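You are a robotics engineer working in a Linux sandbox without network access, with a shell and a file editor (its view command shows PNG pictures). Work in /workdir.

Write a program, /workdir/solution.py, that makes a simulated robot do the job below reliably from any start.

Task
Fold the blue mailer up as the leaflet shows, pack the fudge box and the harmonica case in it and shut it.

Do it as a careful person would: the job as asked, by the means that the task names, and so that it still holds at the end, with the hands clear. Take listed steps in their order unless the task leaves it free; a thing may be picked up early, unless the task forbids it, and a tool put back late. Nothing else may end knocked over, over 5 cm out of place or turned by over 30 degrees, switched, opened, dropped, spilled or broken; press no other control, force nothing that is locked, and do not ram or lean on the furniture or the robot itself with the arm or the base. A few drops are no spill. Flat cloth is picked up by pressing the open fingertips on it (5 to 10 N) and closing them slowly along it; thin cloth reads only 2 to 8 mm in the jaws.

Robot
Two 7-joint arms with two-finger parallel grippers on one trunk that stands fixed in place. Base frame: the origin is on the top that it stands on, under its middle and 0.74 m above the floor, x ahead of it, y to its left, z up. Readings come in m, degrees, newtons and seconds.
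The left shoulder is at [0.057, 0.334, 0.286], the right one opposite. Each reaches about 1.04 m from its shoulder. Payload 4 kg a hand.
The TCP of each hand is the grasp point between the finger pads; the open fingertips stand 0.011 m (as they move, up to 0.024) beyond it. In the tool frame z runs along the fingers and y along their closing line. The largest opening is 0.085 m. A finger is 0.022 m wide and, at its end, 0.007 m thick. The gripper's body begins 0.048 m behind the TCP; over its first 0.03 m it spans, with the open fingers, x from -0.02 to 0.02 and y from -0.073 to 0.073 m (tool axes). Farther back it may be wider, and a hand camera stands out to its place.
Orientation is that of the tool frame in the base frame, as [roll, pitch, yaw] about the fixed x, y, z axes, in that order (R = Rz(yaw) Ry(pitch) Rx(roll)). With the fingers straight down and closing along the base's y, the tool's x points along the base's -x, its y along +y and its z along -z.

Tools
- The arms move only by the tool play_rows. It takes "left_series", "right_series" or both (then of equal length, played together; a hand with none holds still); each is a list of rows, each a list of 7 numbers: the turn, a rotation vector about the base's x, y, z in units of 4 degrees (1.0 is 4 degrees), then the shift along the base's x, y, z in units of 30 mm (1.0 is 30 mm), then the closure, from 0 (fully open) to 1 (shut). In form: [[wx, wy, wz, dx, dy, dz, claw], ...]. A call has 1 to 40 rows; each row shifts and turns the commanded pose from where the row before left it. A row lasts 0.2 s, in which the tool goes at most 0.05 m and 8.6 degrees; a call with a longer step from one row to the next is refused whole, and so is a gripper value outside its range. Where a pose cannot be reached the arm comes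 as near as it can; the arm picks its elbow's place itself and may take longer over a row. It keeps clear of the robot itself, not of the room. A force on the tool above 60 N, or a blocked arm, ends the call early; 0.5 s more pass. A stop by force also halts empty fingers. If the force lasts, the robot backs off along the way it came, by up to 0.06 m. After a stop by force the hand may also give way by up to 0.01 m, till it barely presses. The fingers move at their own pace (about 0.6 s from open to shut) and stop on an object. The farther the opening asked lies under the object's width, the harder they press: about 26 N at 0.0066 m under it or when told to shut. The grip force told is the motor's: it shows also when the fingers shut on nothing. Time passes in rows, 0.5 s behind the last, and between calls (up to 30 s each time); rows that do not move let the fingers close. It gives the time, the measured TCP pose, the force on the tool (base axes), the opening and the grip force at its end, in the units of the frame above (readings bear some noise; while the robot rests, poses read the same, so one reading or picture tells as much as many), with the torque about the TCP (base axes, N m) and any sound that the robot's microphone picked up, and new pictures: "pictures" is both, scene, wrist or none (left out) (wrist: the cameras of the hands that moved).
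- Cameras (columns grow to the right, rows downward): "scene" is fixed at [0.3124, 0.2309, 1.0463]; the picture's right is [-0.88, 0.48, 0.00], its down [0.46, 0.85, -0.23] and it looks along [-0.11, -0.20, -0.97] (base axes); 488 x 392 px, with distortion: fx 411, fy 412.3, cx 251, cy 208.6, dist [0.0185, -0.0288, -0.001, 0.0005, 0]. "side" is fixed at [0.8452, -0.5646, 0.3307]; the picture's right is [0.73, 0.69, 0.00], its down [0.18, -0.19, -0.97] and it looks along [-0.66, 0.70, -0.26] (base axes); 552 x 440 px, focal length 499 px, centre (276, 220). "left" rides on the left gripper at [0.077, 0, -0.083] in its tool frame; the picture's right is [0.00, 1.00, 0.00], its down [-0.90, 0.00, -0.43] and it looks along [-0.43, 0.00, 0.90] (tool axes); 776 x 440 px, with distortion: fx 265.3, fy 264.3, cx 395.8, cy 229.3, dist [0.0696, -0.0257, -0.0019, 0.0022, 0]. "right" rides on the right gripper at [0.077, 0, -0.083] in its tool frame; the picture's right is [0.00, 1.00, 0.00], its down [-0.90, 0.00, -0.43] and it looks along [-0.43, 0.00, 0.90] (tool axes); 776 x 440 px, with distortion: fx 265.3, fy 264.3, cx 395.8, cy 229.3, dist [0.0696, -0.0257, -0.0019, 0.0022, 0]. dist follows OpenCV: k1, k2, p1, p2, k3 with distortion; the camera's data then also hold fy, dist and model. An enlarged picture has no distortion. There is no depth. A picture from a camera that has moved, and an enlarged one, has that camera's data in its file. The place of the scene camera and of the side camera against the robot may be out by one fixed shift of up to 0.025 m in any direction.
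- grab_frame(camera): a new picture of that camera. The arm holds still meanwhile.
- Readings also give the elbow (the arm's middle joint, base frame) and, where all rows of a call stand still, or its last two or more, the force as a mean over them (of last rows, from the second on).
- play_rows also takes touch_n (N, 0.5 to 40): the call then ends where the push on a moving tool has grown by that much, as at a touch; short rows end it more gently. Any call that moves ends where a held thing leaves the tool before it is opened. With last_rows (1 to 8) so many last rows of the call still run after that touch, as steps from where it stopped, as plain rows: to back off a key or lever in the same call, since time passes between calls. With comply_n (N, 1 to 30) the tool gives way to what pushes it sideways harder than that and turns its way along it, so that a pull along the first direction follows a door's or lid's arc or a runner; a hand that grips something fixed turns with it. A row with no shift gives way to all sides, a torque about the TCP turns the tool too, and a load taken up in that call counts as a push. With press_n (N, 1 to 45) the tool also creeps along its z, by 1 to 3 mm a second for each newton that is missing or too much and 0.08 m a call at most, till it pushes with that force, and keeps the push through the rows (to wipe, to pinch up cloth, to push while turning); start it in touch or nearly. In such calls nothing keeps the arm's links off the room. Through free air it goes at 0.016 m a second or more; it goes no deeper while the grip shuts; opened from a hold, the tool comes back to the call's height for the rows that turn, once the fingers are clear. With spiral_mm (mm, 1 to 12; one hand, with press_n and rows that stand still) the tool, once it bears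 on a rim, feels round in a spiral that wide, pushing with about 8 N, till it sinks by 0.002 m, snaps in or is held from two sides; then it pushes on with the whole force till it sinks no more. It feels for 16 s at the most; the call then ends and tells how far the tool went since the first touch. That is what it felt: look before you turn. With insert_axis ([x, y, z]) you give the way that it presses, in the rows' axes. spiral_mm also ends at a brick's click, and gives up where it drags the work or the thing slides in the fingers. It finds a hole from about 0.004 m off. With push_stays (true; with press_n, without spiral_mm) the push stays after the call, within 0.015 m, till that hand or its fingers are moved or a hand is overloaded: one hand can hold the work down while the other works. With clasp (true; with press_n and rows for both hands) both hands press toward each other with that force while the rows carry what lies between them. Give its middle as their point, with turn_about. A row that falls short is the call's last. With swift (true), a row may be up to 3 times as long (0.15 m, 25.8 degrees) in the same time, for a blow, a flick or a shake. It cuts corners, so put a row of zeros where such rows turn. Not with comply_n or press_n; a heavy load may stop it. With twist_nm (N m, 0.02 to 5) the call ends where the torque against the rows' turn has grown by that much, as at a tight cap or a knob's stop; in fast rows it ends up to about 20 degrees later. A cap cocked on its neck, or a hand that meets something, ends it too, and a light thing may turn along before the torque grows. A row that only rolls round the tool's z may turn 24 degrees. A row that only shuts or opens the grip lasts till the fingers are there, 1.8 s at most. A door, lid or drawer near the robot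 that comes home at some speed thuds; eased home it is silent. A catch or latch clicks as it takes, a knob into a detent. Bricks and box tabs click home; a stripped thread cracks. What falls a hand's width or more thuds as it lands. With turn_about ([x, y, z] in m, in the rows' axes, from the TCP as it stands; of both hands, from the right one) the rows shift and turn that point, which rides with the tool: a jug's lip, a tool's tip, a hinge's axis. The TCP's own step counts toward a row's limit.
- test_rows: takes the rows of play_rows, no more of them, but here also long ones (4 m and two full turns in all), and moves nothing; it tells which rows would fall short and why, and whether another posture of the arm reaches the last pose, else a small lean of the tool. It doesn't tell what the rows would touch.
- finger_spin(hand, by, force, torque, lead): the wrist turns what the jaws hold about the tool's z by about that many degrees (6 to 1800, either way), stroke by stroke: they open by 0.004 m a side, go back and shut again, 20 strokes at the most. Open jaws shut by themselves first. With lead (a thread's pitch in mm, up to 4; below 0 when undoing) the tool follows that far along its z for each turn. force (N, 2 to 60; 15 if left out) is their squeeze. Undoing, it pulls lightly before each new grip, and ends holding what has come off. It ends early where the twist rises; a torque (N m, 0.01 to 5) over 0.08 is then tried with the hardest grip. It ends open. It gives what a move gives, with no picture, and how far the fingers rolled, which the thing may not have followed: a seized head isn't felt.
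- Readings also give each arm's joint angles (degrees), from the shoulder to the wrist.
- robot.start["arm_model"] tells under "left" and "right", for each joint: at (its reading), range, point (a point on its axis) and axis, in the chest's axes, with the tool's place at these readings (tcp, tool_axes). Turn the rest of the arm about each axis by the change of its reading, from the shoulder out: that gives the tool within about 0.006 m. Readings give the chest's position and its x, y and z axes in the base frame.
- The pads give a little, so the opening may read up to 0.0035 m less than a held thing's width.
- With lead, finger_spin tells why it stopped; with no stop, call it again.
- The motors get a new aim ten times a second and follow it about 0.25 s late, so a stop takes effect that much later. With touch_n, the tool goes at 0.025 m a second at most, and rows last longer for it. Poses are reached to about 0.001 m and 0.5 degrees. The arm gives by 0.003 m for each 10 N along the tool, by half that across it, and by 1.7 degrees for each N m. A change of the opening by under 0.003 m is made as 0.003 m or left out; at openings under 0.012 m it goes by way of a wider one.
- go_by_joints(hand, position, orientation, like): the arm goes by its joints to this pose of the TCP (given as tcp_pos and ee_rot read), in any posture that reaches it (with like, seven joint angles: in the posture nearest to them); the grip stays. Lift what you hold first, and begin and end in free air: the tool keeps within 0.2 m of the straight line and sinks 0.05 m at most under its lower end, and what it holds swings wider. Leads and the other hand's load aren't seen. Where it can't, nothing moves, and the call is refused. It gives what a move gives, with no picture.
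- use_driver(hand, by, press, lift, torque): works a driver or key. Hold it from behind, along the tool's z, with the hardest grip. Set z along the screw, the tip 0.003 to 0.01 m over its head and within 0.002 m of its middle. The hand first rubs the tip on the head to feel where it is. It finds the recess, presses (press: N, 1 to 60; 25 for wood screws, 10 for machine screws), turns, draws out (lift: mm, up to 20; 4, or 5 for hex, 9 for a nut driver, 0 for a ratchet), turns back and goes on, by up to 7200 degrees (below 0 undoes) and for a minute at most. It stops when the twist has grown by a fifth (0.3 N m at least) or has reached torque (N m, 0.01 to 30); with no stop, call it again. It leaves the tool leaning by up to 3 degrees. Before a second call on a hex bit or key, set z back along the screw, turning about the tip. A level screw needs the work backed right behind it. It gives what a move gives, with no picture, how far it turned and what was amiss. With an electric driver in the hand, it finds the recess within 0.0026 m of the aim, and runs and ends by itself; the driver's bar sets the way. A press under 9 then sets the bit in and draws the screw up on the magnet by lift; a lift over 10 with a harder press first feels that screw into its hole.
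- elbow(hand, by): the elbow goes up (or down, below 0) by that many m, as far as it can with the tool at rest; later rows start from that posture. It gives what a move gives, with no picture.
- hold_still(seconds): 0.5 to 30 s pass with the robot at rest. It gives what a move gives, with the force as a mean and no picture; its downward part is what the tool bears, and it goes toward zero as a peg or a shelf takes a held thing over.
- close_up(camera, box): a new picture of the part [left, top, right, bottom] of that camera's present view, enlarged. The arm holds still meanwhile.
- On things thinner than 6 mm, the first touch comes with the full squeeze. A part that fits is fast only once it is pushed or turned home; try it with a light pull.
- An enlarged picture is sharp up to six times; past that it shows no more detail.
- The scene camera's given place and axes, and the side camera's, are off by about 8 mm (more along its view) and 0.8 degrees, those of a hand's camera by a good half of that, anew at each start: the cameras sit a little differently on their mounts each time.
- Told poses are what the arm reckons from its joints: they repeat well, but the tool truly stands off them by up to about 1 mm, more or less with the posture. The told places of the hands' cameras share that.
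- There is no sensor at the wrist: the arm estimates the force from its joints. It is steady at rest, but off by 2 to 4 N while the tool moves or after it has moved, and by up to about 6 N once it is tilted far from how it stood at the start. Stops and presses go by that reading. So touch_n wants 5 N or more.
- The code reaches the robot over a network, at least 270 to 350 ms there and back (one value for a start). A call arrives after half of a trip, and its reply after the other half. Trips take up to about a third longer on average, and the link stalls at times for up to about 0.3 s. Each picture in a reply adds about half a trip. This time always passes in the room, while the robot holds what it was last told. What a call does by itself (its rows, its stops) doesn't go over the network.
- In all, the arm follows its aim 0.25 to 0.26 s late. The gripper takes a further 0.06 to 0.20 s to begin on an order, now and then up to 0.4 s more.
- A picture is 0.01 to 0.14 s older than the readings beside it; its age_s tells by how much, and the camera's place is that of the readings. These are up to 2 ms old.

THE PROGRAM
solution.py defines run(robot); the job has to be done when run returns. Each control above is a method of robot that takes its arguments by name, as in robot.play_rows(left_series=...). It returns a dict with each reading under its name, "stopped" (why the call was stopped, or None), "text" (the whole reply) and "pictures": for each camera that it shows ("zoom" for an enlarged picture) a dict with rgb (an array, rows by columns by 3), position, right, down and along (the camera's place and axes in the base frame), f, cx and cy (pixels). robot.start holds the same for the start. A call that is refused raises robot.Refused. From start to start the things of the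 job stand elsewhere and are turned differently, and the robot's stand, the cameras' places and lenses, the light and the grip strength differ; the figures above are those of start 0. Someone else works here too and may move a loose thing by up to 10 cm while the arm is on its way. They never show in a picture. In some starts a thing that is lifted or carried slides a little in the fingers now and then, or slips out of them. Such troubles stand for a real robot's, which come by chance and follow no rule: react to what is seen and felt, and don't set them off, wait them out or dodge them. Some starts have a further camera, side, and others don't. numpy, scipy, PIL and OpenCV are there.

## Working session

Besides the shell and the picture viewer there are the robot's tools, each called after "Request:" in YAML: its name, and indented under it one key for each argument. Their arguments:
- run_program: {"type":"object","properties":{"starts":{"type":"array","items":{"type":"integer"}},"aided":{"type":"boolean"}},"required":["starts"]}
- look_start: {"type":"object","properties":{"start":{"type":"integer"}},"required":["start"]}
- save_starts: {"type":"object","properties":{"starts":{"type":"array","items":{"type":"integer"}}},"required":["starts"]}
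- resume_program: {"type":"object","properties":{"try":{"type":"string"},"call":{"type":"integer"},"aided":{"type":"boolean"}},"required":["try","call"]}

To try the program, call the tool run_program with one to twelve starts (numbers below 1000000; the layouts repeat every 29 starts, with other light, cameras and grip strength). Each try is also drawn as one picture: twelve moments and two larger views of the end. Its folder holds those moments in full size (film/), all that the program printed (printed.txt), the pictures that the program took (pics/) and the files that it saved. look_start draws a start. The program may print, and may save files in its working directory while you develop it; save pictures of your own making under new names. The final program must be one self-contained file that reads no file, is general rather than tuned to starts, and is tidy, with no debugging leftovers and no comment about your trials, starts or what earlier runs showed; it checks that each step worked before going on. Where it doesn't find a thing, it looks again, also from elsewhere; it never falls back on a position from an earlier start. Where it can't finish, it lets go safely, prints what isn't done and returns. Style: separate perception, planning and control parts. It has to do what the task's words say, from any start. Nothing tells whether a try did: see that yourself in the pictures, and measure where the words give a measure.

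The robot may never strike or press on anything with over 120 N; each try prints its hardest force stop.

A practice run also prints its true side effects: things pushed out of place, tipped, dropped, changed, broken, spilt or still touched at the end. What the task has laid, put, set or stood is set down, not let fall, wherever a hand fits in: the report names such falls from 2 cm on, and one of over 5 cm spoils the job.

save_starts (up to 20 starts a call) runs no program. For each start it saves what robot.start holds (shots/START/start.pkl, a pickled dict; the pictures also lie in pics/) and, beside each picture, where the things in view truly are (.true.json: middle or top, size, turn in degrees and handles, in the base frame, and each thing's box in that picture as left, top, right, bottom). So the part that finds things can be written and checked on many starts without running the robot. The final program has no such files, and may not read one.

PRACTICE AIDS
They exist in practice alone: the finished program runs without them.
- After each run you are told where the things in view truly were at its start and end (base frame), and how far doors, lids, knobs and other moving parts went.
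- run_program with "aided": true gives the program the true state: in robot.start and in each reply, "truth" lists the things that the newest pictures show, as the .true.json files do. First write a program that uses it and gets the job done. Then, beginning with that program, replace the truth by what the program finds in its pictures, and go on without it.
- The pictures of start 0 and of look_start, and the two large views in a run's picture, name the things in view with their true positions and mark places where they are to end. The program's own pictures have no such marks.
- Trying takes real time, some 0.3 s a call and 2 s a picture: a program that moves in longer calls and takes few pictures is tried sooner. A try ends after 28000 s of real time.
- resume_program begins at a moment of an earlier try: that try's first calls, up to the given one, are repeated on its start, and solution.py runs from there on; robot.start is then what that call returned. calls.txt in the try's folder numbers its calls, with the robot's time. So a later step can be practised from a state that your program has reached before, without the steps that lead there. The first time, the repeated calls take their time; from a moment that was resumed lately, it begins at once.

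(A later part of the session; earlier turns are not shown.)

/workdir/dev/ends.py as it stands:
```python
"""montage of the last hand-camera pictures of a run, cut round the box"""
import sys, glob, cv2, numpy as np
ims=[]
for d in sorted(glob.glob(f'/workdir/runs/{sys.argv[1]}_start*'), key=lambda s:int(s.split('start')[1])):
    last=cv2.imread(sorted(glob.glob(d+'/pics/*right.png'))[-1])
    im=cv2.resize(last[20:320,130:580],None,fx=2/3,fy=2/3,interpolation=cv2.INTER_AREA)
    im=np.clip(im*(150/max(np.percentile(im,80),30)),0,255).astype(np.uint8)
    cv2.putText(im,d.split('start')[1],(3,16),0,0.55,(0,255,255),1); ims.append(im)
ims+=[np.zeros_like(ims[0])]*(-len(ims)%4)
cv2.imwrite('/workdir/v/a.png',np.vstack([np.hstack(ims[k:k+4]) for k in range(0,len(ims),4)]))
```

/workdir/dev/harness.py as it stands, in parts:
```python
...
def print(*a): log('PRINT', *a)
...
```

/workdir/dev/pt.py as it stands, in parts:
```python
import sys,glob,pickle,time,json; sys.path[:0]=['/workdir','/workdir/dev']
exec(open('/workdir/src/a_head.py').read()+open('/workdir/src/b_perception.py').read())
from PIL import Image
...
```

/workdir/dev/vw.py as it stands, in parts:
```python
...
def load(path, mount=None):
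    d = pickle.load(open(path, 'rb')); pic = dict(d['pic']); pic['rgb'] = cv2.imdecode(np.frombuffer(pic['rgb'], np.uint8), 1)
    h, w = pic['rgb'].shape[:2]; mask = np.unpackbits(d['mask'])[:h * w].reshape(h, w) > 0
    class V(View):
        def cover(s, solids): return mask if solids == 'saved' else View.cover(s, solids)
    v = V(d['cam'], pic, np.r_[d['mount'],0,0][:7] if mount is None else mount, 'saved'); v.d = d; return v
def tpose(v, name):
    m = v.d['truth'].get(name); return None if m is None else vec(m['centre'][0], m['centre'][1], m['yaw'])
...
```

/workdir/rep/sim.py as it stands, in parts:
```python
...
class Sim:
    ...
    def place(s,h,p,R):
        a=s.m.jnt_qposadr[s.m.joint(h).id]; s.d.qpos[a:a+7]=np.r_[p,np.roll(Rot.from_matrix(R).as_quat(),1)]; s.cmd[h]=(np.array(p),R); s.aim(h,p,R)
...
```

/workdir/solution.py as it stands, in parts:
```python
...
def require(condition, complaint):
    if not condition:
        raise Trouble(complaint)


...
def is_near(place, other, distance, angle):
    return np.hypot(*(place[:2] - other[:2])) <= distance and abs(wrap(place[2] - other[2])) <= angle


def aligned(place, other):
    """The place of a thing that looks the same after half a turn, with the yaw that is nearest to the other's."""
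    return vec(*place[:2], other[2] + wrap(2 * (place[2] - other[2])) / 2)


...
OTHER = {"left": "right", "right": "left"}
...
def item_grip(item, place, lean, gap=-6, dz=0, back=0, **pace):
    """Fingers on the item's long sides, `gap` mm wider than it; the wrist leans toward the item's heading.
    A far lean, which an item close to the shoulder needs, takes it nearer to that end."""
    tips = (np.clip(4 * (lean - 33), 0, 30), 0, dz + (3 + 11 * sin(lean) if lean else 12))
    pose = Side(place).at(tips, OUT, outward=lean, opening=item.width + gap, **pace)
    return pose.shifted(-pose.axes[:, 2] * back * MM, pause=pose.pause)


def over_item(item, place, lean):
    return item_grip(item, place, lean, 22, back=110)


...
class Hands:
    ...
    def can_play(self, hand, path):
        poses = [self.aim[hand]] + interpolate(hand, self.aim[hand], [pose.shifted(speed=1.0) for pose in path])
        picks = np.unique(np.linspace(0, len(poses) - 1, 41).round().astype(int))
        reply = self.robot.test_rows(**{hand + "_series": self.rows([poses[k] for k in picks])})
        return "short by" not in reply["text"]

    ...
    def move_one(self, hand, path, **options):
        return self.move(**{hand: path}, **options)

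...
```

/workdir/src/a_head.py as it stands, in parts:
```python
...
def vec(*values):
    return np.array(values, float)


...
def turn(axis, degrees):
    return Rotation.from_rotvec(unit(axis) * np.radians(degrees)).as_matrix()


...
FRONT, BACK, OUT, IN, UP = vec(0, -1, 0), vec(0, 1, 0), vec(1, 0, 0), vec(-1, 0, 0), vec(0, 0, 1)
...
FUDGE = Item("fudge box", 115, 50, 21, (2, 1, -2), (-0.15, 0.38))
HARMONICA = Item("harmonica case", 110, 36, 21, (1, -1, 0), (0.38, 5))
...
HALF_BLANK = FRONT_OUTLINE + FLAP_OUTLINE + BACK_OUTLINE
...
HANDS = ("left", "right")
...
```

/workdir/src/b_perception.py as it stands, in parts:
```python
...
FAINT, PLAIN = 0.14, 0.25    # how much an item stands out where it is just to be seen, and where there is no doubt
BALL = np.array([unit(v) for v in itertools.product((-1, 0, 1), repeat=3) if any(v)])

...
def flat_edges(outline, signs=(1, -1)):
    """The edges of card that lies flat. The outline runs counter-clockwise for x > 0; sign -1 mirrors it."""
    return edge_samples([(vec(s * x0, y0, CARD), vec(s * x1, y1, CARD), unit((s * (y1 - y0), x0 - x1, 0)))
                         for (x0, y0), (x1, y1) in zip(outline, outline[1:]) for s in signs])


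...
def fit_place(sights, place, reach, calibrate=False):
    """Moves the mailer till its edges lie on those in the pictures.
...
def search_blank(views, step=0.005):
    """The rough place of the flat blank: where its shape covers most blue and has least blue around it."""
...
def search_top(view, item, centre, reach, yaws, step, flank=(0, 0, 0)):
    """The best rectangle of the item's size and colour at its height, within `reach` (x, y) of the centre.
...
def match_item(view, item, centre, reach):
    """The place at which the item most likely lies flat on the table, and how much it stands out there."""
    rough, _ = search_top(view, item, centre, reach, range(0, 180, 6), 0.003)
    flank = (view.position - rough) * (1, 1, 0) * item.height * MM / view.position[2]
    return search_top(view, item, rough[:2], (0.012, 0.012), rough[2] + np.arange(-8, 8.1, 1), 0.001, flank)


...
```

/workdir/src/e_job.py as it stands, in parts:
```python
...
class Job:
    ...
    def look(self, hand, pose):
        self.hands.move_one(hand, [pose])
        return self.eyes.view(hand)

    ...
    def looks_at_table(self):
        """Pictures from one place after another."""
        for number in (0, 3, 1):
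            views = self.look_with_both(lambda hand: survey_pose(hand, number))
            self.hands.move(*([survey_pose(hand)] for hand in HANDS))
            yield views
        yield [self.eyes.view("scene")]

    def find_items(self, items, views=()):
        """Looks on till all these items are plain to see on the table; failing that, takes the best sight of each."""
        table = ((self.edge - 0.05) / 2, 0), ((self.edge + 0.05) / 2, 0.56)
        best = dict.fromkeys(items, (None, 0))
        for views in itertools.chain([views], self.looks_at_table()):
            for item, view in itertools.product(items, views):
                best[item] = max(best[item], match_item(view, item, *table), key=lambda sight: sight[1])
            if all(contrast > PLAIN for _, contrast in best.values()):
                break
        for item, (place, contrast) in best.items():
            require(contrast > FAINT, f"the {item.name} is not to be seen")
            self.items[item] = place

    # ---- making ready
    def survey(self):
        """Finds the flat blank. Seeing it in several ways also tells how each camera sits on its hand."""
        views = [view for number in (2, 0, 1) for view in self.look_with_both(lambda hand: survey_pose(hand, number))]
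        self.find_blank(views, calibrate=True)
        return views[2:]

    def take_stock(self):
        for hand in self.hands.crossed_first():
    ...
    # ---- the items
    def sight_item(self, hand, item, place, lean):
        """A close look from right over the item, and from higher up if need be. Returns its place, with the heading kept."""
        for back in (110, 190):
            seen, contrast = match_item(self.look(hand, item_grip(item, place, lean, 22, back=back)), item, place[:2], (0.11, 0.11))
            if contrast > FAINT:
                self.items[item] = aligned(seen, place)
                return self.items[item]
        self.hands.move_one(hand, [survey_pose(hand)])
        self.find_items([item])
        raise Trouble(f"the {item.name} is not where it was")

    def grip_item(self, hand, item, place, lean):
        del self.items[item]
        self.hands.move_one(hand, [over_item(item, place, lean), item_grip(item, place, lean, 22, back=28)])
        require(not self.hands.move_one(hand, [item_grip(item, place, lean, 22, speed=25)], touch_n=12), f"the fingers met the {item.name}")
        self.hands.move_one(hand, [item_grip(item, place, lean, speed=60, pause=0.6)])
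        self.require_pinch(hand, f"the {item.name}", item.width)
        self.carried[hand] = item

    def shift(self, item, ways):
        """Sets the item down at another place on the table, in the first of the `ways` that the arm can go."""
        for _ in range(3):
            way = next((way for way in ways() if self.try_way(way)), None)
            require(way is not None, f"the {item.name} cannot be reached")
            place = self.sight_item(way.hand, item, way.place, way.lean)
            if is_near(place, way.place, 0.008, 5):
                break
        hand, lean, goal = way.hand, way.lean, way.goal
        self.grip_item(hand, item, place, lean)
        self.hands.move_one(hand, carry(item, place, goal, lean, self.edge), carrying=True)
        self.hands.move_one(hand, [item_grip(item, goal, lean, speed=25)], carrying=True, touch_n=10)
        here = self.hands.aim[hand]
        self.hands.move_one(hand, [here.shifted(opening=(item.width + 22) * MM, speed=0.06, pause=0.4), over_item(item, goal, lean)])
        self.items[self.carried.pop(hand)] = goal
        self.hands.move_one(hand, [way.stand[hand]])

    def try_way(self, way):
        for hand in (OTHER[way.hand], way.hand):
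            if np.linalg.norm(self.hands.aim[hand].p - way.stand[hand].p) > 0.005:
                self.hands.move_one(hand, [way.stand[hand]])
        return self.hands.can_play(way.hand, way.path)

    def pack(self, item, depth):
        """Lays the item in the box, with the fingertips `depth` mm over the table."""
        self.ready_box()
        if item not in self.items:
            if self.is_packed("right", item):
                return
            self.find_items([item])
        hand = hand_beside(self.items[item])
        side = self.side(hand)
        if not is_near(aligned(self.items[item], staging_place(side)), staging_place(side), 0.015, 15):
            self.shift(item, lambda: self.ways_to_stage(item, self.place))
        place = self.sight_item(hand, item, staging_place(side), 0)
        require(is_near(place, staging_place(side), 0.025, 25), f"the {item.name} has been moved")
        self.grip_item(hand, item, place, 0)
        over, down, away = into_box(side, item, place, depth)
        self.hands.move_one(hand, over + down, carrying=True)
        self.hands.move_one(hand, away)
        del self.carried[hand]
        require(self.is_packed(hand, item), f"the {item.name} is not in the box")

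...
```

View /workdir/v/a.png

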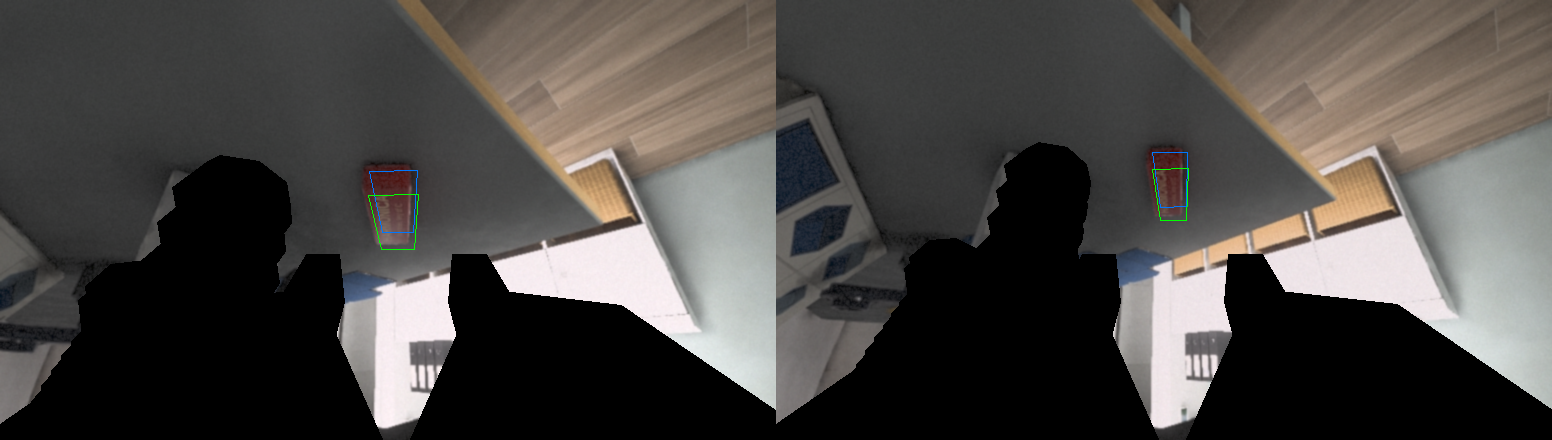

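```bash
cd /workdir && cat > dev/leans.py <<'E'
import os; os.environ['OMP_NUM_THREADS']='1'; os.environ['OPENBLAS_NUM_THREADS']='1'
exec(open('/workdir/dev/vw.py').read().split("if __name__")[0])
import re, warnings; warnings.simplefilter('ignore'); cv2.setNumThreads(1)
from multiprocessing import Pool
def one(folder):
    try:
        V=[load(f) for f in sorted(glob.glob(folder+'/view*.pkl'))]
        mounts={h:np.zeros(7) for h in HANDS}; S=V[:6]
        for v in S: v.mount=mounts[v.camera]
        sights=[(v,flat_edges(HALF_BLANK)) for v in S]; r,_=fit_place(sights,search_blank(S),.02); p,sh=fit_place(sights,r,.016,True)
        for v in V[6:]: v.mount=mounts.get(v.camera,v.mount)
    except Exception as e: return []
    out=[]
    for l in open(folder+'/log.txt'):
        m=re.match(r'     (fudge|harmo) (\S+).* v(\d+):',l)
        if m and l.count(' v')==1:
            item=FUDGE if m.group(1)=='fudge' else HARMONICA; v=V[int(m.group(3))-1]; T=tpose(v,item.name)
            if np.hypot(*(T-tpose(v,'blue mailer'))[:2])<.03 or v.camera not in HANDS: continue
            if np.linalg.norm(v.position[:2]-T[:2])>.3 or v.position[2]>.33: continue
            p,c=match_item(v,item,T[:2],(.11,.11)); e=(vec(*(p-T)[:2],0)@turn(UP,T[2]))*1000
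            lean=np.degrees(np.arccos(-np.array(v.d['poses'][v.camera]['axes'])[2,2]))
            out.append((lean,item.name[0],c,e[0],e[1],(p[2]-T[2]+90)%180-90,os.path.basename(folder)))
    return out
if __name__=='__main__':
    fs=sorted(os.path.dirname(f) for f in glob.glob('/workdir/runs/0[5-7]*/log.txt') if len(glob.glob(os.path.dirname(f)+'/view*.pkl'))>6)
    with Pool(os.cpu_count()) as P: R=sum(P.map(one,fs),[])
    R.sort(); print(len(fs),len(R))
    for lo,hi in ((0,2),(2,16),(16,26)):
        A=np.array([r[2:6] for r in R if lo<=r[0]<hi])
        if len(A): print(lo,hi,len(A),'contrast pct',np.percentile(A[:,0],[0,5,50]).round(2),'err max',np.abs(A[:,1:]).max(0).round(1),'p90',np.percentile(np.abs(A[:,1:]),90,axis=0).round(1))
    for r in R:
        if r[0]>=26 or r[2]<.25: print('%2.0f %s c=%.2f along %.0f across %.0f yaw %.0f %s'%r)
E
timeout 560 python3 dev/leans.py; python3 dev/ends.py 074
```

```text
62 223
0 2 111 contrast pct [0.22 0.33 0.49] err max [4.1 2.1 1. ] p90 [2. 1. 1.]
2 16 68 contrast pct [0.12 0.23 0.42] err max [77.1 35.  89. ] p90 [3.3 1.2 1. ]
16 26 19 contrast pct [0.18 0.26 0.4 ] err max [31.9  4.2  9. ] p90 [13.1  2.   1.4]
 0 h c=0.22 along 1 across -0 yaw 0 052_start44
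 3 f c=0.23 along 29 across 35 yaw 89 068_start21
 3 f c=0.24 along 29 across 35 yaw 89 068_start21
 6 f c=0.12 along -65 across 24 yaw -42 068_start50
 8 f c=0.17 along -77 across 2 yaw 0 068_start50
15 h c=0.25 along -0 across -0 yaw 0 065_start114
15 f c=0.18 along -71 across 30 yaw -73 068_start50
18 f c=0.18 along 12 across 4 yaw -9 066_start118
27 h c=0.44 along -1 across 1 yaw 1 055_start68
27 h c=0.48 along -0 across 1 yaw 1 065_start101
27 f c=0.30 along 0 across 0 yaw 0 061_start104
27 h c=0.44 along -2 across 1 yaw 1 065_start68
27 h c=0.48 along 1 across -0 yaw 0 061_start107
27 f c=0.45 along 0 across 0 yaw 0 061_start102
27 f c=0.44 along 0 across 0 yaw 0 052_start44
27 f c=0.44 along -1 across -0 yaw 1 065_start101
28 f c=0.39 along 0 across 0 yaw 0 052_start44
28 f c=0.40 along -19 across 0 yaw 0 068_start50
30 f c=0.44 along -1 across -1 yaw -1 055_start77
30 h c=0.29 along 4 across -2 yaw 0 065_start69
30 f c=0.41 along 0 across -1 yaw 0 061_start99
31 f c=0.34 along 1 across 1 yaw 0 061_start94
33 f c=0.39 along 1 across 0 yaw 0 055_start83
39 f c=0.26 along -3 across -1 yaw 1 055_start66
39 f c=0.23 along -17 across -8 yaw 0 050_start2
39 f c=0.24 along 3 across -0 yaw -1 066_start118
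39 f c=0.30 along 11 across -1 yaw 2 066_start118
39 f c=0.29 along 2 across 0 yaw 0 065_start113
39 f c=0.35 along 3 across 1 yaw 0 055_start60
39 f c=0.26 along -2 across -1 yaw 1 065_start66
42 f c=0.35 along 1 across 0 yaw 1 050_start3
42 f c=0.34 along -0 across -1 yaw 0 065_start90
45 h c=0.27 along 1 across 0 yaw 0 065_start115
```

View /workdir/v/a.png

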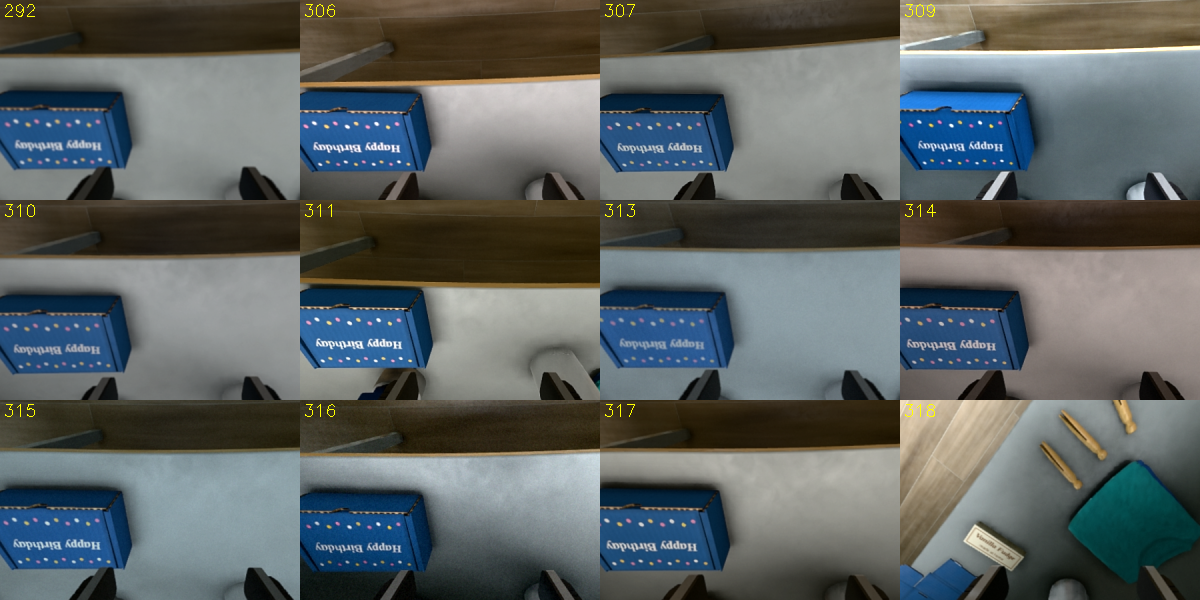

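```bash
cd /workdir && python3 - <<'E'
p='src/e_job.py'; s=open(p).read()
old=s[s.index("    def sight_item("):s.index("    def grip_item(")]
new='''    def sight_item(self, hand, item, place, lean):
        """A close look from over the item and, if that leaves doubt, looks from elsewhere. Returns its place, with the heading kept."""
        stand, sight = dict(self.hands.aim), UNSEEN
        for back in (110, 190):
            view = self.look(hand, item_grip(item, place, lean, 22, back=back))
            sight = plainer(sight, match_item(view, item, place[:2], (0.11, 0.11)))
            if sight.contrast > PLAIN:
                self.items[item] = sight.place
                break
        else:
            self.hands.move_one(hand, [over_item(item, place, lean), stand[hand]])
            self.find_items([item], so_far=sight)
            self.take_stand(hand, stand)
        return aligned(self.items[item], place)

'''
s=s.replace(old,new)
old=s[s.index("    def find_items("):s.index("    # ---- making ready")]
new='''    def find_items(self, items, views=(), so_far=UNSEEN):
        """Looks on till all these items are plain to see on the table; failing that, takes the best sight of each."""
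        table = ((self.edge - 0.05) / 2, 0), ((self.edge + 0.05) / 2, 0.56)
        best = dict.fromkeys(items, so_far)
        for views in itertools.chain([views], self.looks_at_table()):
            for item, view in itertools.product(items, views):
                best[item] = plainer(best[item], match_item(view, item, *table))
            if all(sight.contrast > PLAIN for sight in best.values()):
                break
        for item, sight in best.items():
            require(sight.contrast > FAINT, f"the {item.name} is not to be seen")
            self.items[item] = sight.place

'''
s=s.replace(old,new)
old=s[s.index("    def try_way("):s.index("    def pack(")]
new='''    def take_stand(self, hand, stand):
        """Both hands go to their poses, this one last."""
        for each in (OTHER[hand], hand):
            if np.linalg.norm(self.hands.aim[each].p - stand[each].p) > 0.005:
                self.hands.move_one(each, [stand[each]])

    def try_way(self, way):
        self.take_stand(way.hand, way.stand)
        return self.hands.can_play(way.hand, way.path)

'''
s=s.replace(old,new)
s=s.replace('''                break
        hand, lean, goal = way.hand, way.lean, way.goal
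''','''                break
        require(is_near(place, way.place, 0.03, 20), f"the {item.name} has been moved")
        hand, lean, goal = way.hand, way.lean, way.goal
''')
open(p,'w').write(s)
p='src/b_perception.py'; s=open(p).read()
s=s.replace('''BALL = np.array(''','''Sight = namedtuple("Sight", "place contrast")
UNSEEN = Sight(None, 0)
BALL = np.array(''',1)
s=s.replace('''    return search_top(view, item, rough[:2], (0.012, 0.012), rough[2] + np.arange(-8, 8.1, 1), 0.001, flank)
''','''    return Sight(*search_top(view, item, rough[:2], (0.012, 0.012), rough[2] + np.arange(-8, 8.1, 1), 0.001, flank))


def plainer(sight, other):
    return other if other.contrast > sight.contrast else sight
''')
open(p,'w').write(s)
E
cat src/[a-e]*.py > solution.py; python3 -m pyflakes solution.py 2>&1 | head; diff old/solution_073.py solution.py; awk 'length>135' solution.py | cut -c1-60; python3 -c "import solution"
```

```text
python3.13: No module named pyflakes
192a193,194
> Sight = namedtuple("Sight", "place contrast")
> UNSEEN = Sight(None, 0)
434c436,440
<     return search_top(view, item, rough[:2], (0.012, 0.012), rough[2] + np.arange(-8, 8.1, 1), 0.001, flank)
---
>     return Sight(*search_top(view, item, rough[:2], (0.012, 0.012), rough[2] + np.arange(-8, 8.1, 1), 0.001, flank))
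> 
> 
> def plainer(sight, other):
>     return other if other.contrast > sight.contrast else sight
1219c1225
<     def find_items(self, items, views=()):
---
>     def find_items(self, items, views=(), so_far=UNSEEN):
1222c1228
<         best = dict.fromkeys(items, (None, 0))
---
>         best = dict.fromkeys(items, so_far)
1225,1226c1231,1232
<                 best[item] = max(best[item], match_item(view, item, *table), key=lambda sight: sight[1])
<             if all(contrast > PLAIN for _, contrast in best.values()):
---
>                 best[item] = plainer(best[item], match_item(view, item, *table))
>             if all(sight.contrast > PLAIN for sight in best.values()):
1228,1230c1234,1236
<         for item, (place, contrast) in best.items():
<             require(contrast > FAINT, f"the {item.name} is not to be seen")
<             self.items[item] = place
---
>         for item, sight in best.items():
>             require(sight.contrast > FAINT, f"the {item.name} is not to be seen")
>             self.items[item] = sight.place
1297c1303,1304
<         """A close look from right over the item, and from higher up if need be. Returns its place, with the heading kept."""
---
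>         """A close look from over the item and, if that leaves doubt, looks from elsewhere. Returns its place, with the heading kept."""
>         stand, sight = dict(self.hands.aim), UNSEEN
1299,1305c1306,1315
<             seen, contrast = match_item(self.look(hand, item_grip(item, place, lean, 22, back=back)), item, place[:2], (0.11, 0.11))
<             if contrast > FAINT:
<                 self.items[item] = aligned(seen, place)
<                 return self.items[item]
<         self.hands.move_one(hand, [survey_pose(hand)])
<         self.find_items([item])
<         raise Trouble(f"the {item.name} is not where it was")
---
>             view = self.look(hand, item_grip(item, place, lean, 22, back=back))
>             sight = plainer(sight, match_item(view, item, place[:2], (0.11, 0.11)))
>             if sight.contrast > PLAIN:
>                 self.items[item] = sight.place
>                 break
>         else:
>             self.hands.move_one(hand, [over_item(item, place, lean), stand[hand]])
>             self.find_items([item], so_far=sight)
>             self.take_stand(hand, stand)
>         return aligned(self.items[item], place)
1322a1333
>         require(is_near(place, way.place, 0.03, 20), f"the {item.name} has been moved")
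1331a1343,1348
>     def take_stand(self, hand, stand):
>         """Both hands go to their poses, this one last."""
>         for each in (OTHER[hand], hand):
>             if np.linalg.norm(self.hands.aim[each].p - stand[each].p) > 0.005:
>                 self.hands.move_one(each, [stand[each]])
> 
1333,1335c1350
<         for hand in (OTHER[way.hand], way.hand):
<             if np.linalg.norm(self.hands.aim[hand].p - way.stand[hand].p) > 0.005:
<                 self.hands.move_one(hand, [way.stand[hand]])
---
>         self.take_stand(way.hand, way.stand)
        return [self.p + (solid * vec(1, sign, 1)) @ self.ax
        steps[:2] = np.where(np.isnan(steps[:2]), 0.85 * np.
                [at(-8, 43, 0), at(-8, 43, 35, speed=80, pau
        poses = [press(Side(place + part * stroke, hand), sp
            + [pose.shifted(speed=0.1) for pose in way[:1:-1
        if gap < 0.006 or not LEAST_SPAN + 0.006 < np.linalg
        """A close look from over the item and, if that leav
        require(not self.hands.move_one(hand, [item_grip(ite
        """Squeezes the rolled wall, bears down on it and le
```

Request:
run_program:
  starts: [318,347,293,296,298,303,308,321,327,345,340,338]
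  aided: false

```text
start 318: the program ran to its end; ended at 812 s after 241 calls; force stops 0; side effects: none; picture: runs/075_start318/film.png
truly, at the start (base frame, m): blue mailer middle [0.238, 0.068, 0.002], turned 70.0 degrees; fudge box middle [0.257, -0.297, 0.011], turned 102.0 degrees; blue mailer inside top [0.234, 0.07, 0.003], turned 70.0 degrees; harmonica case middle [0.165, 0.432, 0.011], turned 134.0 degrees; blue mailer front wall middle [0.319, 0.04, 0.002], turned to 0.0 degrees (shut 90.0, open 0.0); blue mailer left front ear middle [0.282, -0.063, 0.002], turned to -0.0 degrees (shut 90.0, open 0.0); blue mailer right front ear middle [0.355, 0.142, 0.002], turned to -0.0 degrees (shut 90.0, open 0.0); blue mailer left outer wall middle [0.198, -0.046, 0.002], turned to -0.0 degrees (shut 90.0, open 0.0); blue mailer left wall top middle [0.186, -0.08, 0.002], turned to 0.0 degrees (shut 90.0, open 0.0); blue mailer left inner wall middle [0.174, -0.113, 0.002], turned to 0.0 degrees (shut 90.0, open 0.0); blue mailer right outer wall middle [0.278, 0.182, 0.002], turned to -0.0 degrees (shut 90.0, open 0.0); blue mailer back wall middle [0.156, 0.097, 0.002], turned to -0.0 degrees (shut 90.0, open 0.0); blue mailer left back ear middle [0.122, -0.006, 0.002], turned to 0.0 degrees (shut 90.0, open 0.0); blue mailer right wall top middle [0.29, 0.216, 0.002], turned to 0.0 degrees (shut 90.0, open 0.0); blue mailer right inner wall middle [0.302, 0.249, 0.002], turned to 0.0 degrees (shut 90.0, open 0.0); blue mailer right back ear middle [0.194, 0.199, 0.002], turned to 0.0 degrees (shut 90.0, open 0.0)
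truly, at the end (base frame, m): blue mailer middle [0.262, 0.006, 0.002], turned 89.0 degrees; fudge box middle [0.265, 0.006, 0.014], turned -92.0 degrees; blue mailer inside top [0.258, 0.006, 0.003], turned 89.0 degrees; harmonica case middle [0.263, 0.007, 0.035], turned -90.0 degrees; blue mailer left wall top middle [0.261, -0.079, 0.067], turned to 84.4 degrees (shut 90.0, open 0.0); blue mailer right wall top middle [0.263, 0.091, 0.066], turned to 91.7 degrees (shut 90.0, open 0.0); blue mailer left front ear middle [0.292, -0.079, 0.033], turned to 89.5 degrees (shut 90.0, open 0.0); blue mailer right front ear middle [0.294, 0.091, 0.033], turned to 89.5 degrees (shut 90.0, open 0.0); blue mailer left outer wall middle [0.261, -0.082, 0.034], turned to 89.6 degrees (shut 90.0, open 0.0); blue mailer left lid wing middle [0.26, -0.067, 0.041], turned to 99.9 degrees (shut 90.0, open 0.0); blue mailer left inner wall middle [0.262, -0.075, 0.035], turned to 94.9 degrees (shut 90.0, open 0.0); blue mailer right outer wall middle [0.263, 0.095, 0.034], turned to 89.6 degrees (shut 90.0, open 0.0); blue mailer right lid wing middle [0.262, 0.079, 0.041], turned to 99.9 degrees (shut 90.0, open 0.0); blue mailer right inner wall middle [0.263, 0.088, 0.034], turned to 87.6 degrees (shut 90.0, open 0.0); blue mailer left back ear middle [0.232, -0.079, 0.032], turned to 89.5 degrees (shut 90.0, open 0.0); blue mailer right back ear middle [0.234, 0.092, 0.032], turned to 89.5 degrees (shut 90.0, open 0.0)
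truly, parts that move: blue mailer front wall turns from 90 (shut) to 0 (open) degrees: 0 at the start, -7 to 142.7 on the way, 89.2 at the end; blue mailer left front ear turns from 90 (shut) to 0 (open) degrees: -0 at the start, -16 to 121.2 on the way, 89.5 at the end; blue mailer right front ear turns from 90 (shut) to 0 (open) degrees: -0 at the start, -16 to 120.2 on the way, 89.5 at the end; blue mailer left outer wall turns from 90 (shut) to 0 (open) degrees: -0 at the start, -0.1 to 90.4 on the way, 89.6 at the end; blue mailer left wall top turns from 90 (shut) to 0 (open) degrees: 0 at the start, -0.5 to 87.9 on the way, 84.4 at the end; blue mailer left inner wall turns from 90 (shut) to 0 (open) degrees: 0 at the start, 0 to 139.2 on the way, 94.9 at the end; blue mailer right outer wall turns from 90 (shut) to 0 (open) degrees: -0 at the start, -0.1 to 90.4 on the way, 89.6 at the end; blue mailer back wall turns from 90 (shut) to 0 (open) degrees: -0 at the start, -0.1 to 144.2 on the way, 91.1 at the end

start 347: the program ran to its end; ended at 825 s after 253 calls; force stops 0; side effects: none; picture: runs/075_start347/film.png
truly, at the start (base frame, m): blue mailer middle [0.238, 0.068, 0.002], turned 70.0 degrees; fudge box middle [0.257, -0.297, 0.011], turned 102.0 degrees; blue mailer inside top [0.234, 0.07, 0.003], turned 70.0 degrees; harmonica case middle [0.165, 0.432, 0.011], turned 134.0 degrees; blue mailer front wall middle [0.319, 0.04, 0.002], turned to 0.0 degrees (shut 90.0, open 0.0); blue mailer left front ear middle [0.282, -0.063, 0.002], turned to -0.0 degrees (shut 90.0, open 0.0); blue mailer right front ear middle [0.355, 0.142, 0.002], turned to -0.0 degrees (shut 90.0, open 0.0); blue mailer left outer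 wall middle [0.198, -0.046, 0.002], turned to -0.0 degrees (shut 90.0, open 0.0); blue mailer left wall top middle [0.186, -0.08, 0.002], turned to 0.0 degrees (shut 90.0, open 0.0); blue mailer right outer wall middle [0.278, 0.182, 0.002], turned to -0.0 degrees (shut 90.0, open 0.0); blue mailer left inner wall middle [0.174, -0.113, 0.002], turned to 0.0 degrees (shut 90.0, open 0.0); blue mailer right wall top middle [0.29, 0.216, 0.002], turned to 0.0 degrees (shut 90.0, open 0.0); blue mailer back wall middle [0.156, 0.097, 0.002], turned to -0.0 degrees (shut 90.0, open 0.0); blue mailer left back ear middle [0.122, -0.006, 0.002], turned to 0.0 degrees (shut 90.0, open 0.0); blue mailer right inner wall middle [0.302, 0.249, 0.002], turned to 0.0 degrees (shut 90.0, open 0.0); blue mailer right back ear middle [0.194, 0.199, 0.002], turned to 0.0 degrees (shut 90.0, open 0.0)
truly, at the end (base frame, m): blue mailer middle [0.261, 0.007, 0.002], turned 88.0 degrees; fudge box middle [0.265, 0.01, 0.014], turned -93.0 degrees; blue mailer inside top [0.257, 0.007, 0.003], turned 88.0 degrees; harmonica case middle [0.262, 0.011, 0.035], turned -92.0 degrees; blue mailer left wall top middle [0.259, -0.078, 0.067], turned to 87.4 degrees (shut 90.0, open 0.0); blue mailer right wall top middle [0.264, 0.092, 0.066], turned to 91.6 degrees (shut 90.0, open 0.0); blue mailer left front ear middle [0.289, -0.079, 0.033], turned to 89.5 degrees (shut 90.0, open 0.0); blue mailer right front ear middle [0.295, 0.091, 0.033], turned to 89.5 degrees (shut 90.0, open 0.0); blue mailer left outer wall middle [0.258, -0.082, 0.034], turned to 89.6 degrees (shut 90.0, open 0.0); blue mailer left lid wing middle [0.258, -0.066, 0.041], turned to 99.9 degrees (shut 90.0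, open 0.0); blue mailer left inner wall middle [0.259, -0.075, 0.035], turned to 91.9 degrees (shut 90.0, open 0.0); blue mailer right outer wall middle [0.265, 0.095, 0.034], turned to 89.6 degrees (shut 90.0, open 0.0); blue mailer right lid wing middle [0.263, 0.08, 0.041], turned to 99.8 degrees (shut 90.0, open 0.0); blue mailer right inner wall middle [0.264, 0.088, 0.034], turned to 87.7 degrees (shut 90.0, open 0.0); blue mailer left back ear middle [0.229, -0.077, 0.032], turned to 89.5 degrees (shut 90.0, open 0.0); blue mailer right back ear middle [0.235, 0.093, 0.032], turned to 89.5 degrees (shut 90.0, open 0.0)
truly, parts that move: blue mailer front wall turns from 90 (shut) to 0 (open) degrees: 0 at the start, -7.4 to 142.3 on the way, 89.3 at the end; blue mailer left front ear turns from 90 (shut) to 0 (open) degrees: -0 at the start, -14.4 to 122.1 on the way, 89.5 at the end; blue mailer right front ear turns from 90 (shut) to 0 (open) degrees: -0 at the start, -14.4 to 119.5 on the way, 89.5 at the end; blue mailer left outer wall turns from 90 (shut) to 0 (open) degrees: -0 at the start, -0.6 to 90.4 on the way, 89.6 at the end; blue mailer left wall top turns from 90 (shut) to 0 (open) degrees: 0 at the start, -0.5 to 90.9 on the way, 87.4 at the end; blue mailer right outer wall turns from 90 (shut) to 0 (open) degrees: -0 at the start, -0.1 to 90.4 on the way, 89.6 at the end; blue mailer left inner wall turns from 90 (shut) to 0 (open) degrees: 0 at the start, 0 to 139.1 on the way, 91.9 at the end; blue mailer right wall top turns from 90 (shut) to 0 (open) degrees: 0 at the start, 0 to 94.9 on the way, 91.6 at the end
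Trouble in laying the blank ready: the fudge box is not between the fingers

start 293: the program ran to its end; ended at 749 s after 222 calls; force stops 0; side effects: none; picture: runs/075_start293/film.png
truly, at the start (base frame, m): blue mailer middle [0.205, -0.025, 0.002], turned 116.0 degrees; fudge box middle [0.17, -0.403, 0.011], turned -115.0 degrees; blue mailer inside top [0.202, -0.027, 0.003], turned 116.0 degrees; harmonica case middle [0.196, 0.25, 0.011], turned -13.0 degrees; folded teal t-shirt middle [0.083, -0.705, 0.031], turned 91.0 degrees; folded blue t-shirt middle [0.08, -0.709, 0.01], turned 89.0 degrees; blue mailer front wall middle [0.283, 0.013, 0.002], turned to 0.0 degrees (shut 90.0, open 0.0); peg middle [0.276, -0.69, 0.008], turned 178.0 degrees; blue mailer left front ear middle [0.329, -0.086, 0.002], turned to -0.0 degrees (shut 90.0, open 0.0); blue mailer right front ear middle [0.234, 0.11, 0.002], turned to -0.0 degrees (shut 90.0, open 0.0); peg middle [0.281, -0.75, 0.008], turned -175.0 degrees; peg middle [0.276, -0.82, 0.008], turned 168.0 degrees; blue mailer left outer wall middle [0.258, -0.134, 0.002], turned to -0.0 degrees (shut 90.0, open 0.0); blue mailer right outer wall middle [0.152, 0.084, 0.002], turned to -0.0 degrees (shut 90.0, open 0.0); blue mailer left wall top middle [0.274, -0.166, 0.002], turned to 0.0 degrees (shut 90.0, open 0.0); blue mailer right wall top middle [0.137, 0.116, 0.002], turned to 0.0 degrees (shut 90.0, open 0.0)
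truly, at the end (base frame, m): blue mailer middle [0.257, 0.007, 0.002], turned 90.0 degrees; fudge box middle [0.259, 0.006, 0.014], turned 90.0 degrees; blue mailer inside top [0.253, 0.007, 0.003], turned 90.0 degrees; harmonica case middle [0.255, 0.006, 0.035], turned -90.0 degrees; blue mailer left wall top middle [0.256, -0.079, 0.066], turned to 91.2 degrees (shut 90.0, open 0.0); blue mailer right wall top middle [0.257, 0.092, 0.066], turned to 92.0 degrees (shut 90.0, open 0.0); blue mailer right front ear middle [0.288, 0.091, 0.033], turned to 89.5 degrees (shut 90.0, open 0.0); blue mailer left front ear middle [0.287, -0.079, 0.033], turned to 89.5 degrees (shut 90.0, open 0.0); blue mailer left outer wall middle [0.256, -0.082, 0.034], turned to 89.6 degrees (shut 90.0, open 0.0); blue mailer right outer wall middle [0.257, 0.095, 0.034], turned to 89.6 degrees (shut 90.0, open 0.0); blue mailer left lid wing middle [0.255, -0.066, 0.041], turned to 99.8 degrees (shut 90.0, open 0.0); blue mailer right lid wing middle [0.256, 0.079, 0.041], turned to 99.9 degrees (shut 90.0, open 0.0); blue mailer left inner wall middle [0.256, -0.075, 0.034], turned to 88.2 degrees (shut 90.0, open 0.0); blue mailer right inner wall middle [0.257, 0.088, 0.034], turned to 87.4 degrees (shut 90.0, open 0.0); blue mailer left back ear middle [0.227, -0.078, 0.032], turned to 89.5 degrees (shut 90.0, open 0.0); blue mailer right back ear middle [0.228, 0.092, 0.032], turned to 89.5 degrees (shut 90.0, open 0.0)
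truly, parts that move: blue mailer front wall turns from 90 (shut) to 0 (open) degrees: 0 at the start, -6.7 to 144.4 on the way, 89.2 at the end; blue mailer left front ear turns from 90 (shut) to 0 (open) degrees: -0 at the start, -20.1 to 119.6 on the way, 89.5 at the end; blue mailer right front ear turns from 90 (shut) to 0 (open) degrees: -0 at the start, -20.1 to 119.2 on the way, 89.5 at the end; blue mailer left outer wall turns from 90 (shut) to 0 (open) degrees: -0 at the start, -0.2 to 90.4 on the way, 89.6 at the end; blue mailer right outer wall turns from 90 (shut) to 0 (open) degrees: -0 at the start, -0.1 to 90.4 on the way, 89.6 at the end; blue mailer left wall top turns from 90 (shut) to 0 (open) degrees: 0 at the start, -0.4 to 94.5 on the way, 91.2 at the end; blue mailer right wall top turns from 90 (shut) to 0 (open) degrees: 0 at the start, 0 to 94.8 on the way, 92 at the end; blue mailer right inner wall turns from 90 (shut) to 0 (open) degrees: 0 at the start, -0.1 to 139.3 on the way, 87.4 at the end

start 296: the program ran to its end; ended at 742 s after 213 calls; force stops 0; side effects: none; picture: runs/075_start296/film.png
truly, at the start (base frame, m): blue mailer middle [0.166, 0.154, 0.002], turned 88.0 degrees; fudge box middle [0.069, -0.172, 0.011], turned -34.0 degrees; blue mailer inside top [0.162, 0.154, 0.003], turned 88.0 degrees; harmonica case middle [0.257, 0.479, 0.011], turned 123.0 degrees; blue mailer left front ear middle [0.247, 0.042, 0.002], turned to -0.0 degrees (shut 90.0, open 0.0); blue mailer front wall middle [0.252, 0.151, 0.002], turned to 0.0 degrees (shut 90.0, open 0.0); blue mailer left wall top middle [0.161, -0.003, 0.002], turned to 0.0 degrees (shut 90.0, open 0.0); blue mailer left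 outer wall middle [0.162, 0.033, 0.002], turned to -0.0 degrees (shut 90.0, open 0.0); blue mailer left inner wall middle [0.16, -0.038, 0.002], turned to 0.0 degrees (shut 90.0, open 0.0); blue mailer right front ear middle [0.255, 0.26, 0.002], turned to -0.0 degrees (shut 90.0, open 0.0); blue mailer right inner wall middle [0.173, 0.346, 0.002], turned to 0.0 degrees (shut 90.0, open 0.0); blue mailer left back ear middle [0.077, 0.048, 0.002], turned to 0.0 degrees (shut 90.0, open 0.0); blue mailer right wall top middle [0.171, 0.311, 0.002], turned to 0.0 degrees (shut 90.0, open 0.0); blue mailer back wall middle [0.079, 0.157, 0.002], turned to -0.0 degrees (shut 90.0, open 0.0); blue mailer right outer wall middle [0.17, 0.275, 0.002], turned to -0.0 degrees (shut 90.0, open 0.0)
truly, at the end (base frame, m): blue mailer middle [0.265, 0.008, 0.002], turned 90.0 degrees; fudge box middle [0.269, 0.007, 0.014], turned 90.0 degrees; blue mailer inside top [0.261, 0.008, 0.003], turned 90.0 degrees; harmonica case middle [0.265, 0.009, 0.035], turned -91.0 degrees; blue mailer right wall top middle [0.266, 0.093, 0.066], turned to 91.8 degrees (shut 90.0, open 0.0); blue mailer left wall top middle [0.265, -0.077, 0.067], turned to 89.1 degrees (shut 90.0, open 0.0); blue mailer right front ear middle [0.296, 0.093, 0.033], turned to 89.5 degrees (shut 90.0, open 0.0); blue mailer left front ear middle [0.296, -0.077, 0.033], turned to 89.5 degrees (shut 90.0, open 0.0); blue mailer right outer wall middle [0.266, 0.097, 0.034], turned to 89.6 degrees (shut 90.0, open 0.0); blue mailer left outer wall middle [0.265, -0.08, 0.034], turned to 89.6 degrees (shut 90.0, open 0.0); blue mailer right lid wing middle [0.265, 0.081, 0.041], turned to 99.8 degrees (shut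 90.0, open 0.0); blue mailer left lid wing middle [0.264, -0.065, 0.041], turned to 99.8 degrees (shut 90.0, open 0.0); blue mailer right inner wall middle [0.266, 0.09, 0.034], turned to 87.5 degrees (shut 90.0, open 0.0); blue mailer left inner wall middle [0.265, -0.073, 0.035], turned to 90.2 degrees (shut 90.0, open 0.0); blue mailer right back ear middle [0.236, 0.093, 0.032], turned to 89.5 degrees (shut 90.0, open 0.0); blue mailer left back ear middle [0.236, -0.077, 0.032], turned to 89.5 degrees (shut 90.0, open 0.0)
truly, parts that move: blue mailer left front ear turns from 90 (shut) to 0 (open) degrees: -0 at the start, -18.3 to 122.6 on the way, 89.5 at the end; blue mailer front wall turns from 90 (shut) to 0 (open) degrees: 0 at the start, -6.6 to 143.7 on the way, 89.3 at the end; blue mailer left wall top turns from 90 (shut) to 0 (open) degrees: 0 at the start, -0.5 to 92.4 on the way, 89.1 at the end; blue mailer left outer wall turns from 90 (shut) to 0 (open) degrees: -0 at the start, -0.3 to 90.4 on the way, 89.6 at the end; blue mailer left inner wall turns from 90 (shut) to 0 (open) degrees: 0 at the start, 0 to 139.1 on the way, 90.2 at the end; blue mailer right front ear turns from 90 (shut) to 0 (open) degrees: -0 at the start, -18.3 to 128.9 on the way, 89.5 at the end; blue mailer right inner wall turns from 90 (shut) to 0 (open) degrees: 0 at the start, 0 to 138.9 on the way, 87.5 at the end; blue mailer left back ear turns from 90 (shut) to 0 (open) degrees: 0 at the start, -16.4 to 131.2 on the way, 89.5 at the end

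start 298: the program ran to its end; ended at 735 s after 216 calls; force stops 0; side effects: none; picture: runs/075_start298/film.png
truly, at the start (base frame, m): blue mailer middle [0.26, 0.055, 0.002], turned 119.0 degrees; fudge box middle [0.211, -0.35, 0.011], turned -89.0 degrees; blue mailer inside top [0.257, 0.053, 0.003], turned 119.0 degrees; harmonica case middle [0.283, 0.412, 0.011], turned 75.0 degrees; blue mailer left inner wall middle [0.354, -0.112, 0.002], turned to 0.0 degrees (shut 90.0, open 0.0); blue mailer right front ear middle [0.281, 0.192, 0.002], turned to -0.0 degrees (shut 90.0, open 0.0); blue mailer left wall top middle [0.337, -0.082, 0.002], turned to 0.0 degrees (shut 90.0, open 0.0); blue mailer left front ear middle [0.388, 0.002, 0.002], turned to -0.0 degrees (shut 90.0, open 0.0); blue mailer front wall middle [0.335, 0.097, 0.002], turned to 0.0 degrees (shut 90.0, open 0.0); blue mailer left outer wall middle [0.319, -0.05, 0.002], turned to -0.0 degrees (shut 90.0, open 0.0); blue mailer right outer wall middle [0.201, 0.161, 0.002], turned to -0.0 degrees (shut 90.0, open 0.0); blue mailer right wall top middle [0.183, 0.192, 0.002], turned to 0.0 degrees (shut 90.0, open 0.0); blue mailer left back ear middle [0.239, -0.081, 0.002], turned to 0.0 degrees (shut 90.0, open 0.0); blue mailer right inner wall middle [0.166, 0.223, 0.002], turned to 0.0 degrees (shut 90.0, open 0.0); blue mailer right back ear middle [0.133, 0.108, 0.002], turned to 0.0 degrees (shut 90.0, open 0.0); blue mailer left lid wing middle [0.16, -0.117, 0.002], turned to 0.0 degrees (shut 90.0, open 0.0)
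truly, at the end (base frame, m): blue mailer middle [0.264, 0.009, 0.002], turned 88.0 degrees; fudge box middle [0.267, 0.008, 0.014], turned 88.0 degrees; blue mailer inside top [0.26, 0.009, 0.003], turned 88.0 degrees; harmonica case middle [0.265, 0.011, 0.035], turned -91.0 degrees; blue mailer left wall top middle [0.262, -0.076, 0.067], turned to 90.3 degrees (shut 90.0, open 0.0); blue mailer right wall top middle [0.266, 0.094, 0.067], turned to 90.0 degrees (shut 90.0, open 0.0); blue mailer left front ear middle [0.292, -0.077, 0.033], turned to 89.5 degrees (shut 90.0, open 0.0); blue mailer right front ear middle [0.297, 0.093, 0.033], turned to 89.5 degrees (shut 90.0, open 0.0); blue mailer left outer wall middle [0.262, -0.08, 0.034], turned to 89.6 degrees (shut 90.0, open 0.0); blue mailer left lid wing middle [0.261, -0.064, 0.041], turned to 99.9 degrees (shut 90.0, open 0.0); blue mailer right outer wall middle [0.266, 0.097, 0.034], turned to 89.6 degrees (shut 90.0, open 0.0); blue mailer left inner wall middle [0.262, -0.073, 0.035], turned to 89.0 degrees (shut 90.0, open 0.0); blue mailer right lid wing middle [0.264, 0.082, 0.041], turned to 99.7 degrees (shut 90.0, open 0.0); blue mailer right inner wall middle [0.266, 0.09, 0.035], turned to 89.4 degrees (shut 90.0, open 0.0); blue mailer left back ear middle [0.232, -0.076, 0.032], turned to 89.5 degrees (shut 90.0, open 0.0); blue mailer right back ear middle [0.237, 0.095, 0.032], turned to 89.5 degrees (shut 90.0, open 0.0)
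truly, parts that move: blue mailer left inner wall turns from 90 (shut) to 0 (open) degrees: 0 at the start, 0 to 138.6 on the way, 89 at the end; blue mailer right front ear turns from 90 (shut) to 0 (open) degrees: -0 at the start, -16.6 to 118.4 on the way, 89.5 at the end; blue mailer left wall top turns from 90 (shut) to 0 (open) degrees: 0 at the start, -0.4 to 94.6 on the way, 90.3 at the end; blue mailer left front ear turns from 90 (shut) to 0 (open) degrees: -0 at the start, -16.6 to 122 on the way, 89.5 at the end; blue mailer front wall turns from 90 (shut) to 0 (open) degrees: 0 at the start, -6.4 to 143.1 on the way, 89.3 at the end; blue mailer left outer wall turns from 90 (shut) to 0 (open) degrees: -0 at the start, -0 to 90.5 on the way, 89.6 at the end; blue mailer right outer wall turns from 90 (shut) to 0 (open) degrees: -0 at the start, -0.1 to 90.5 on the way, 89.6 at the end; blue mailer right wall top turns from 90 (shut) to 0 (open) degrees: 0 at the start, 0 to 93.1 on the way, 90 at the end

start 303: the program ran to its end; ended at 733 s after 213 calls; force stops 0; side effects: none; picture: runs/075_start303/film.png
truly, at the start (base frame, m): blue mailer middle [0.177, 0.138, 0.002], turned 81.0 degrees; fudge box middle [0.066, -0.151, 0.011], turned -65.0 degrees; blue mailer inside top [0.173, 0.138, 0.003], turned 81.0 degrees; harmonica case middle [0.21, 0.475, 0.011], turned 119.0 degrees; blue mailer front wall middle [0.262, 0.124, 0.002], turned to 0.0 degrees (shut 90.0, open 0.0); blue mailer left front ear middle [0.244, 0.017, 0.002], turned to -0.0 degrees (shut 90.0, open 0.0); blue mailer right front ear middle [0.278, 0.232, 0.002], turned to -0.0 degrees (shut 90.0, open 0.0); blue mailer left outer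 wall middle [0.158, 0.018, 0.002], turned to -0.0 degrees (shut 90.0, open 0.0); blue mailer left wall top middle [0.153, -0.017, 0.002], turned to 0.0 degrees (shut 90.0, open 0.0); blue mailer left inner wall middle [0.147, -0.052, 0.002], turned to 0.0 degrees (shut 90.0, open 0.0); blue mailer right outer wall middle [0.196, 0.257, 0.002], turned to -0.0 degrees (shut 90.0, open 0.0); blue mailer right wall top middle [0.201, 0.293, 0.002], turned to 0.0 degrees (shut 90.0, open 0.0); blue mailer back wall middle [0.091, 0.151, 0.002], turned to -0.0 degrees (shut 90.0, open 0.0); blue mailer left back ear middle [0.076, 0.043, 0.002], turned to 0.0 degrees (shut 90.0, open 0.0); blue mailer right inner wall middle [0.207, 0.328, 0.002], turned to 0.0 degrees (shut 90.0, open 0.0)
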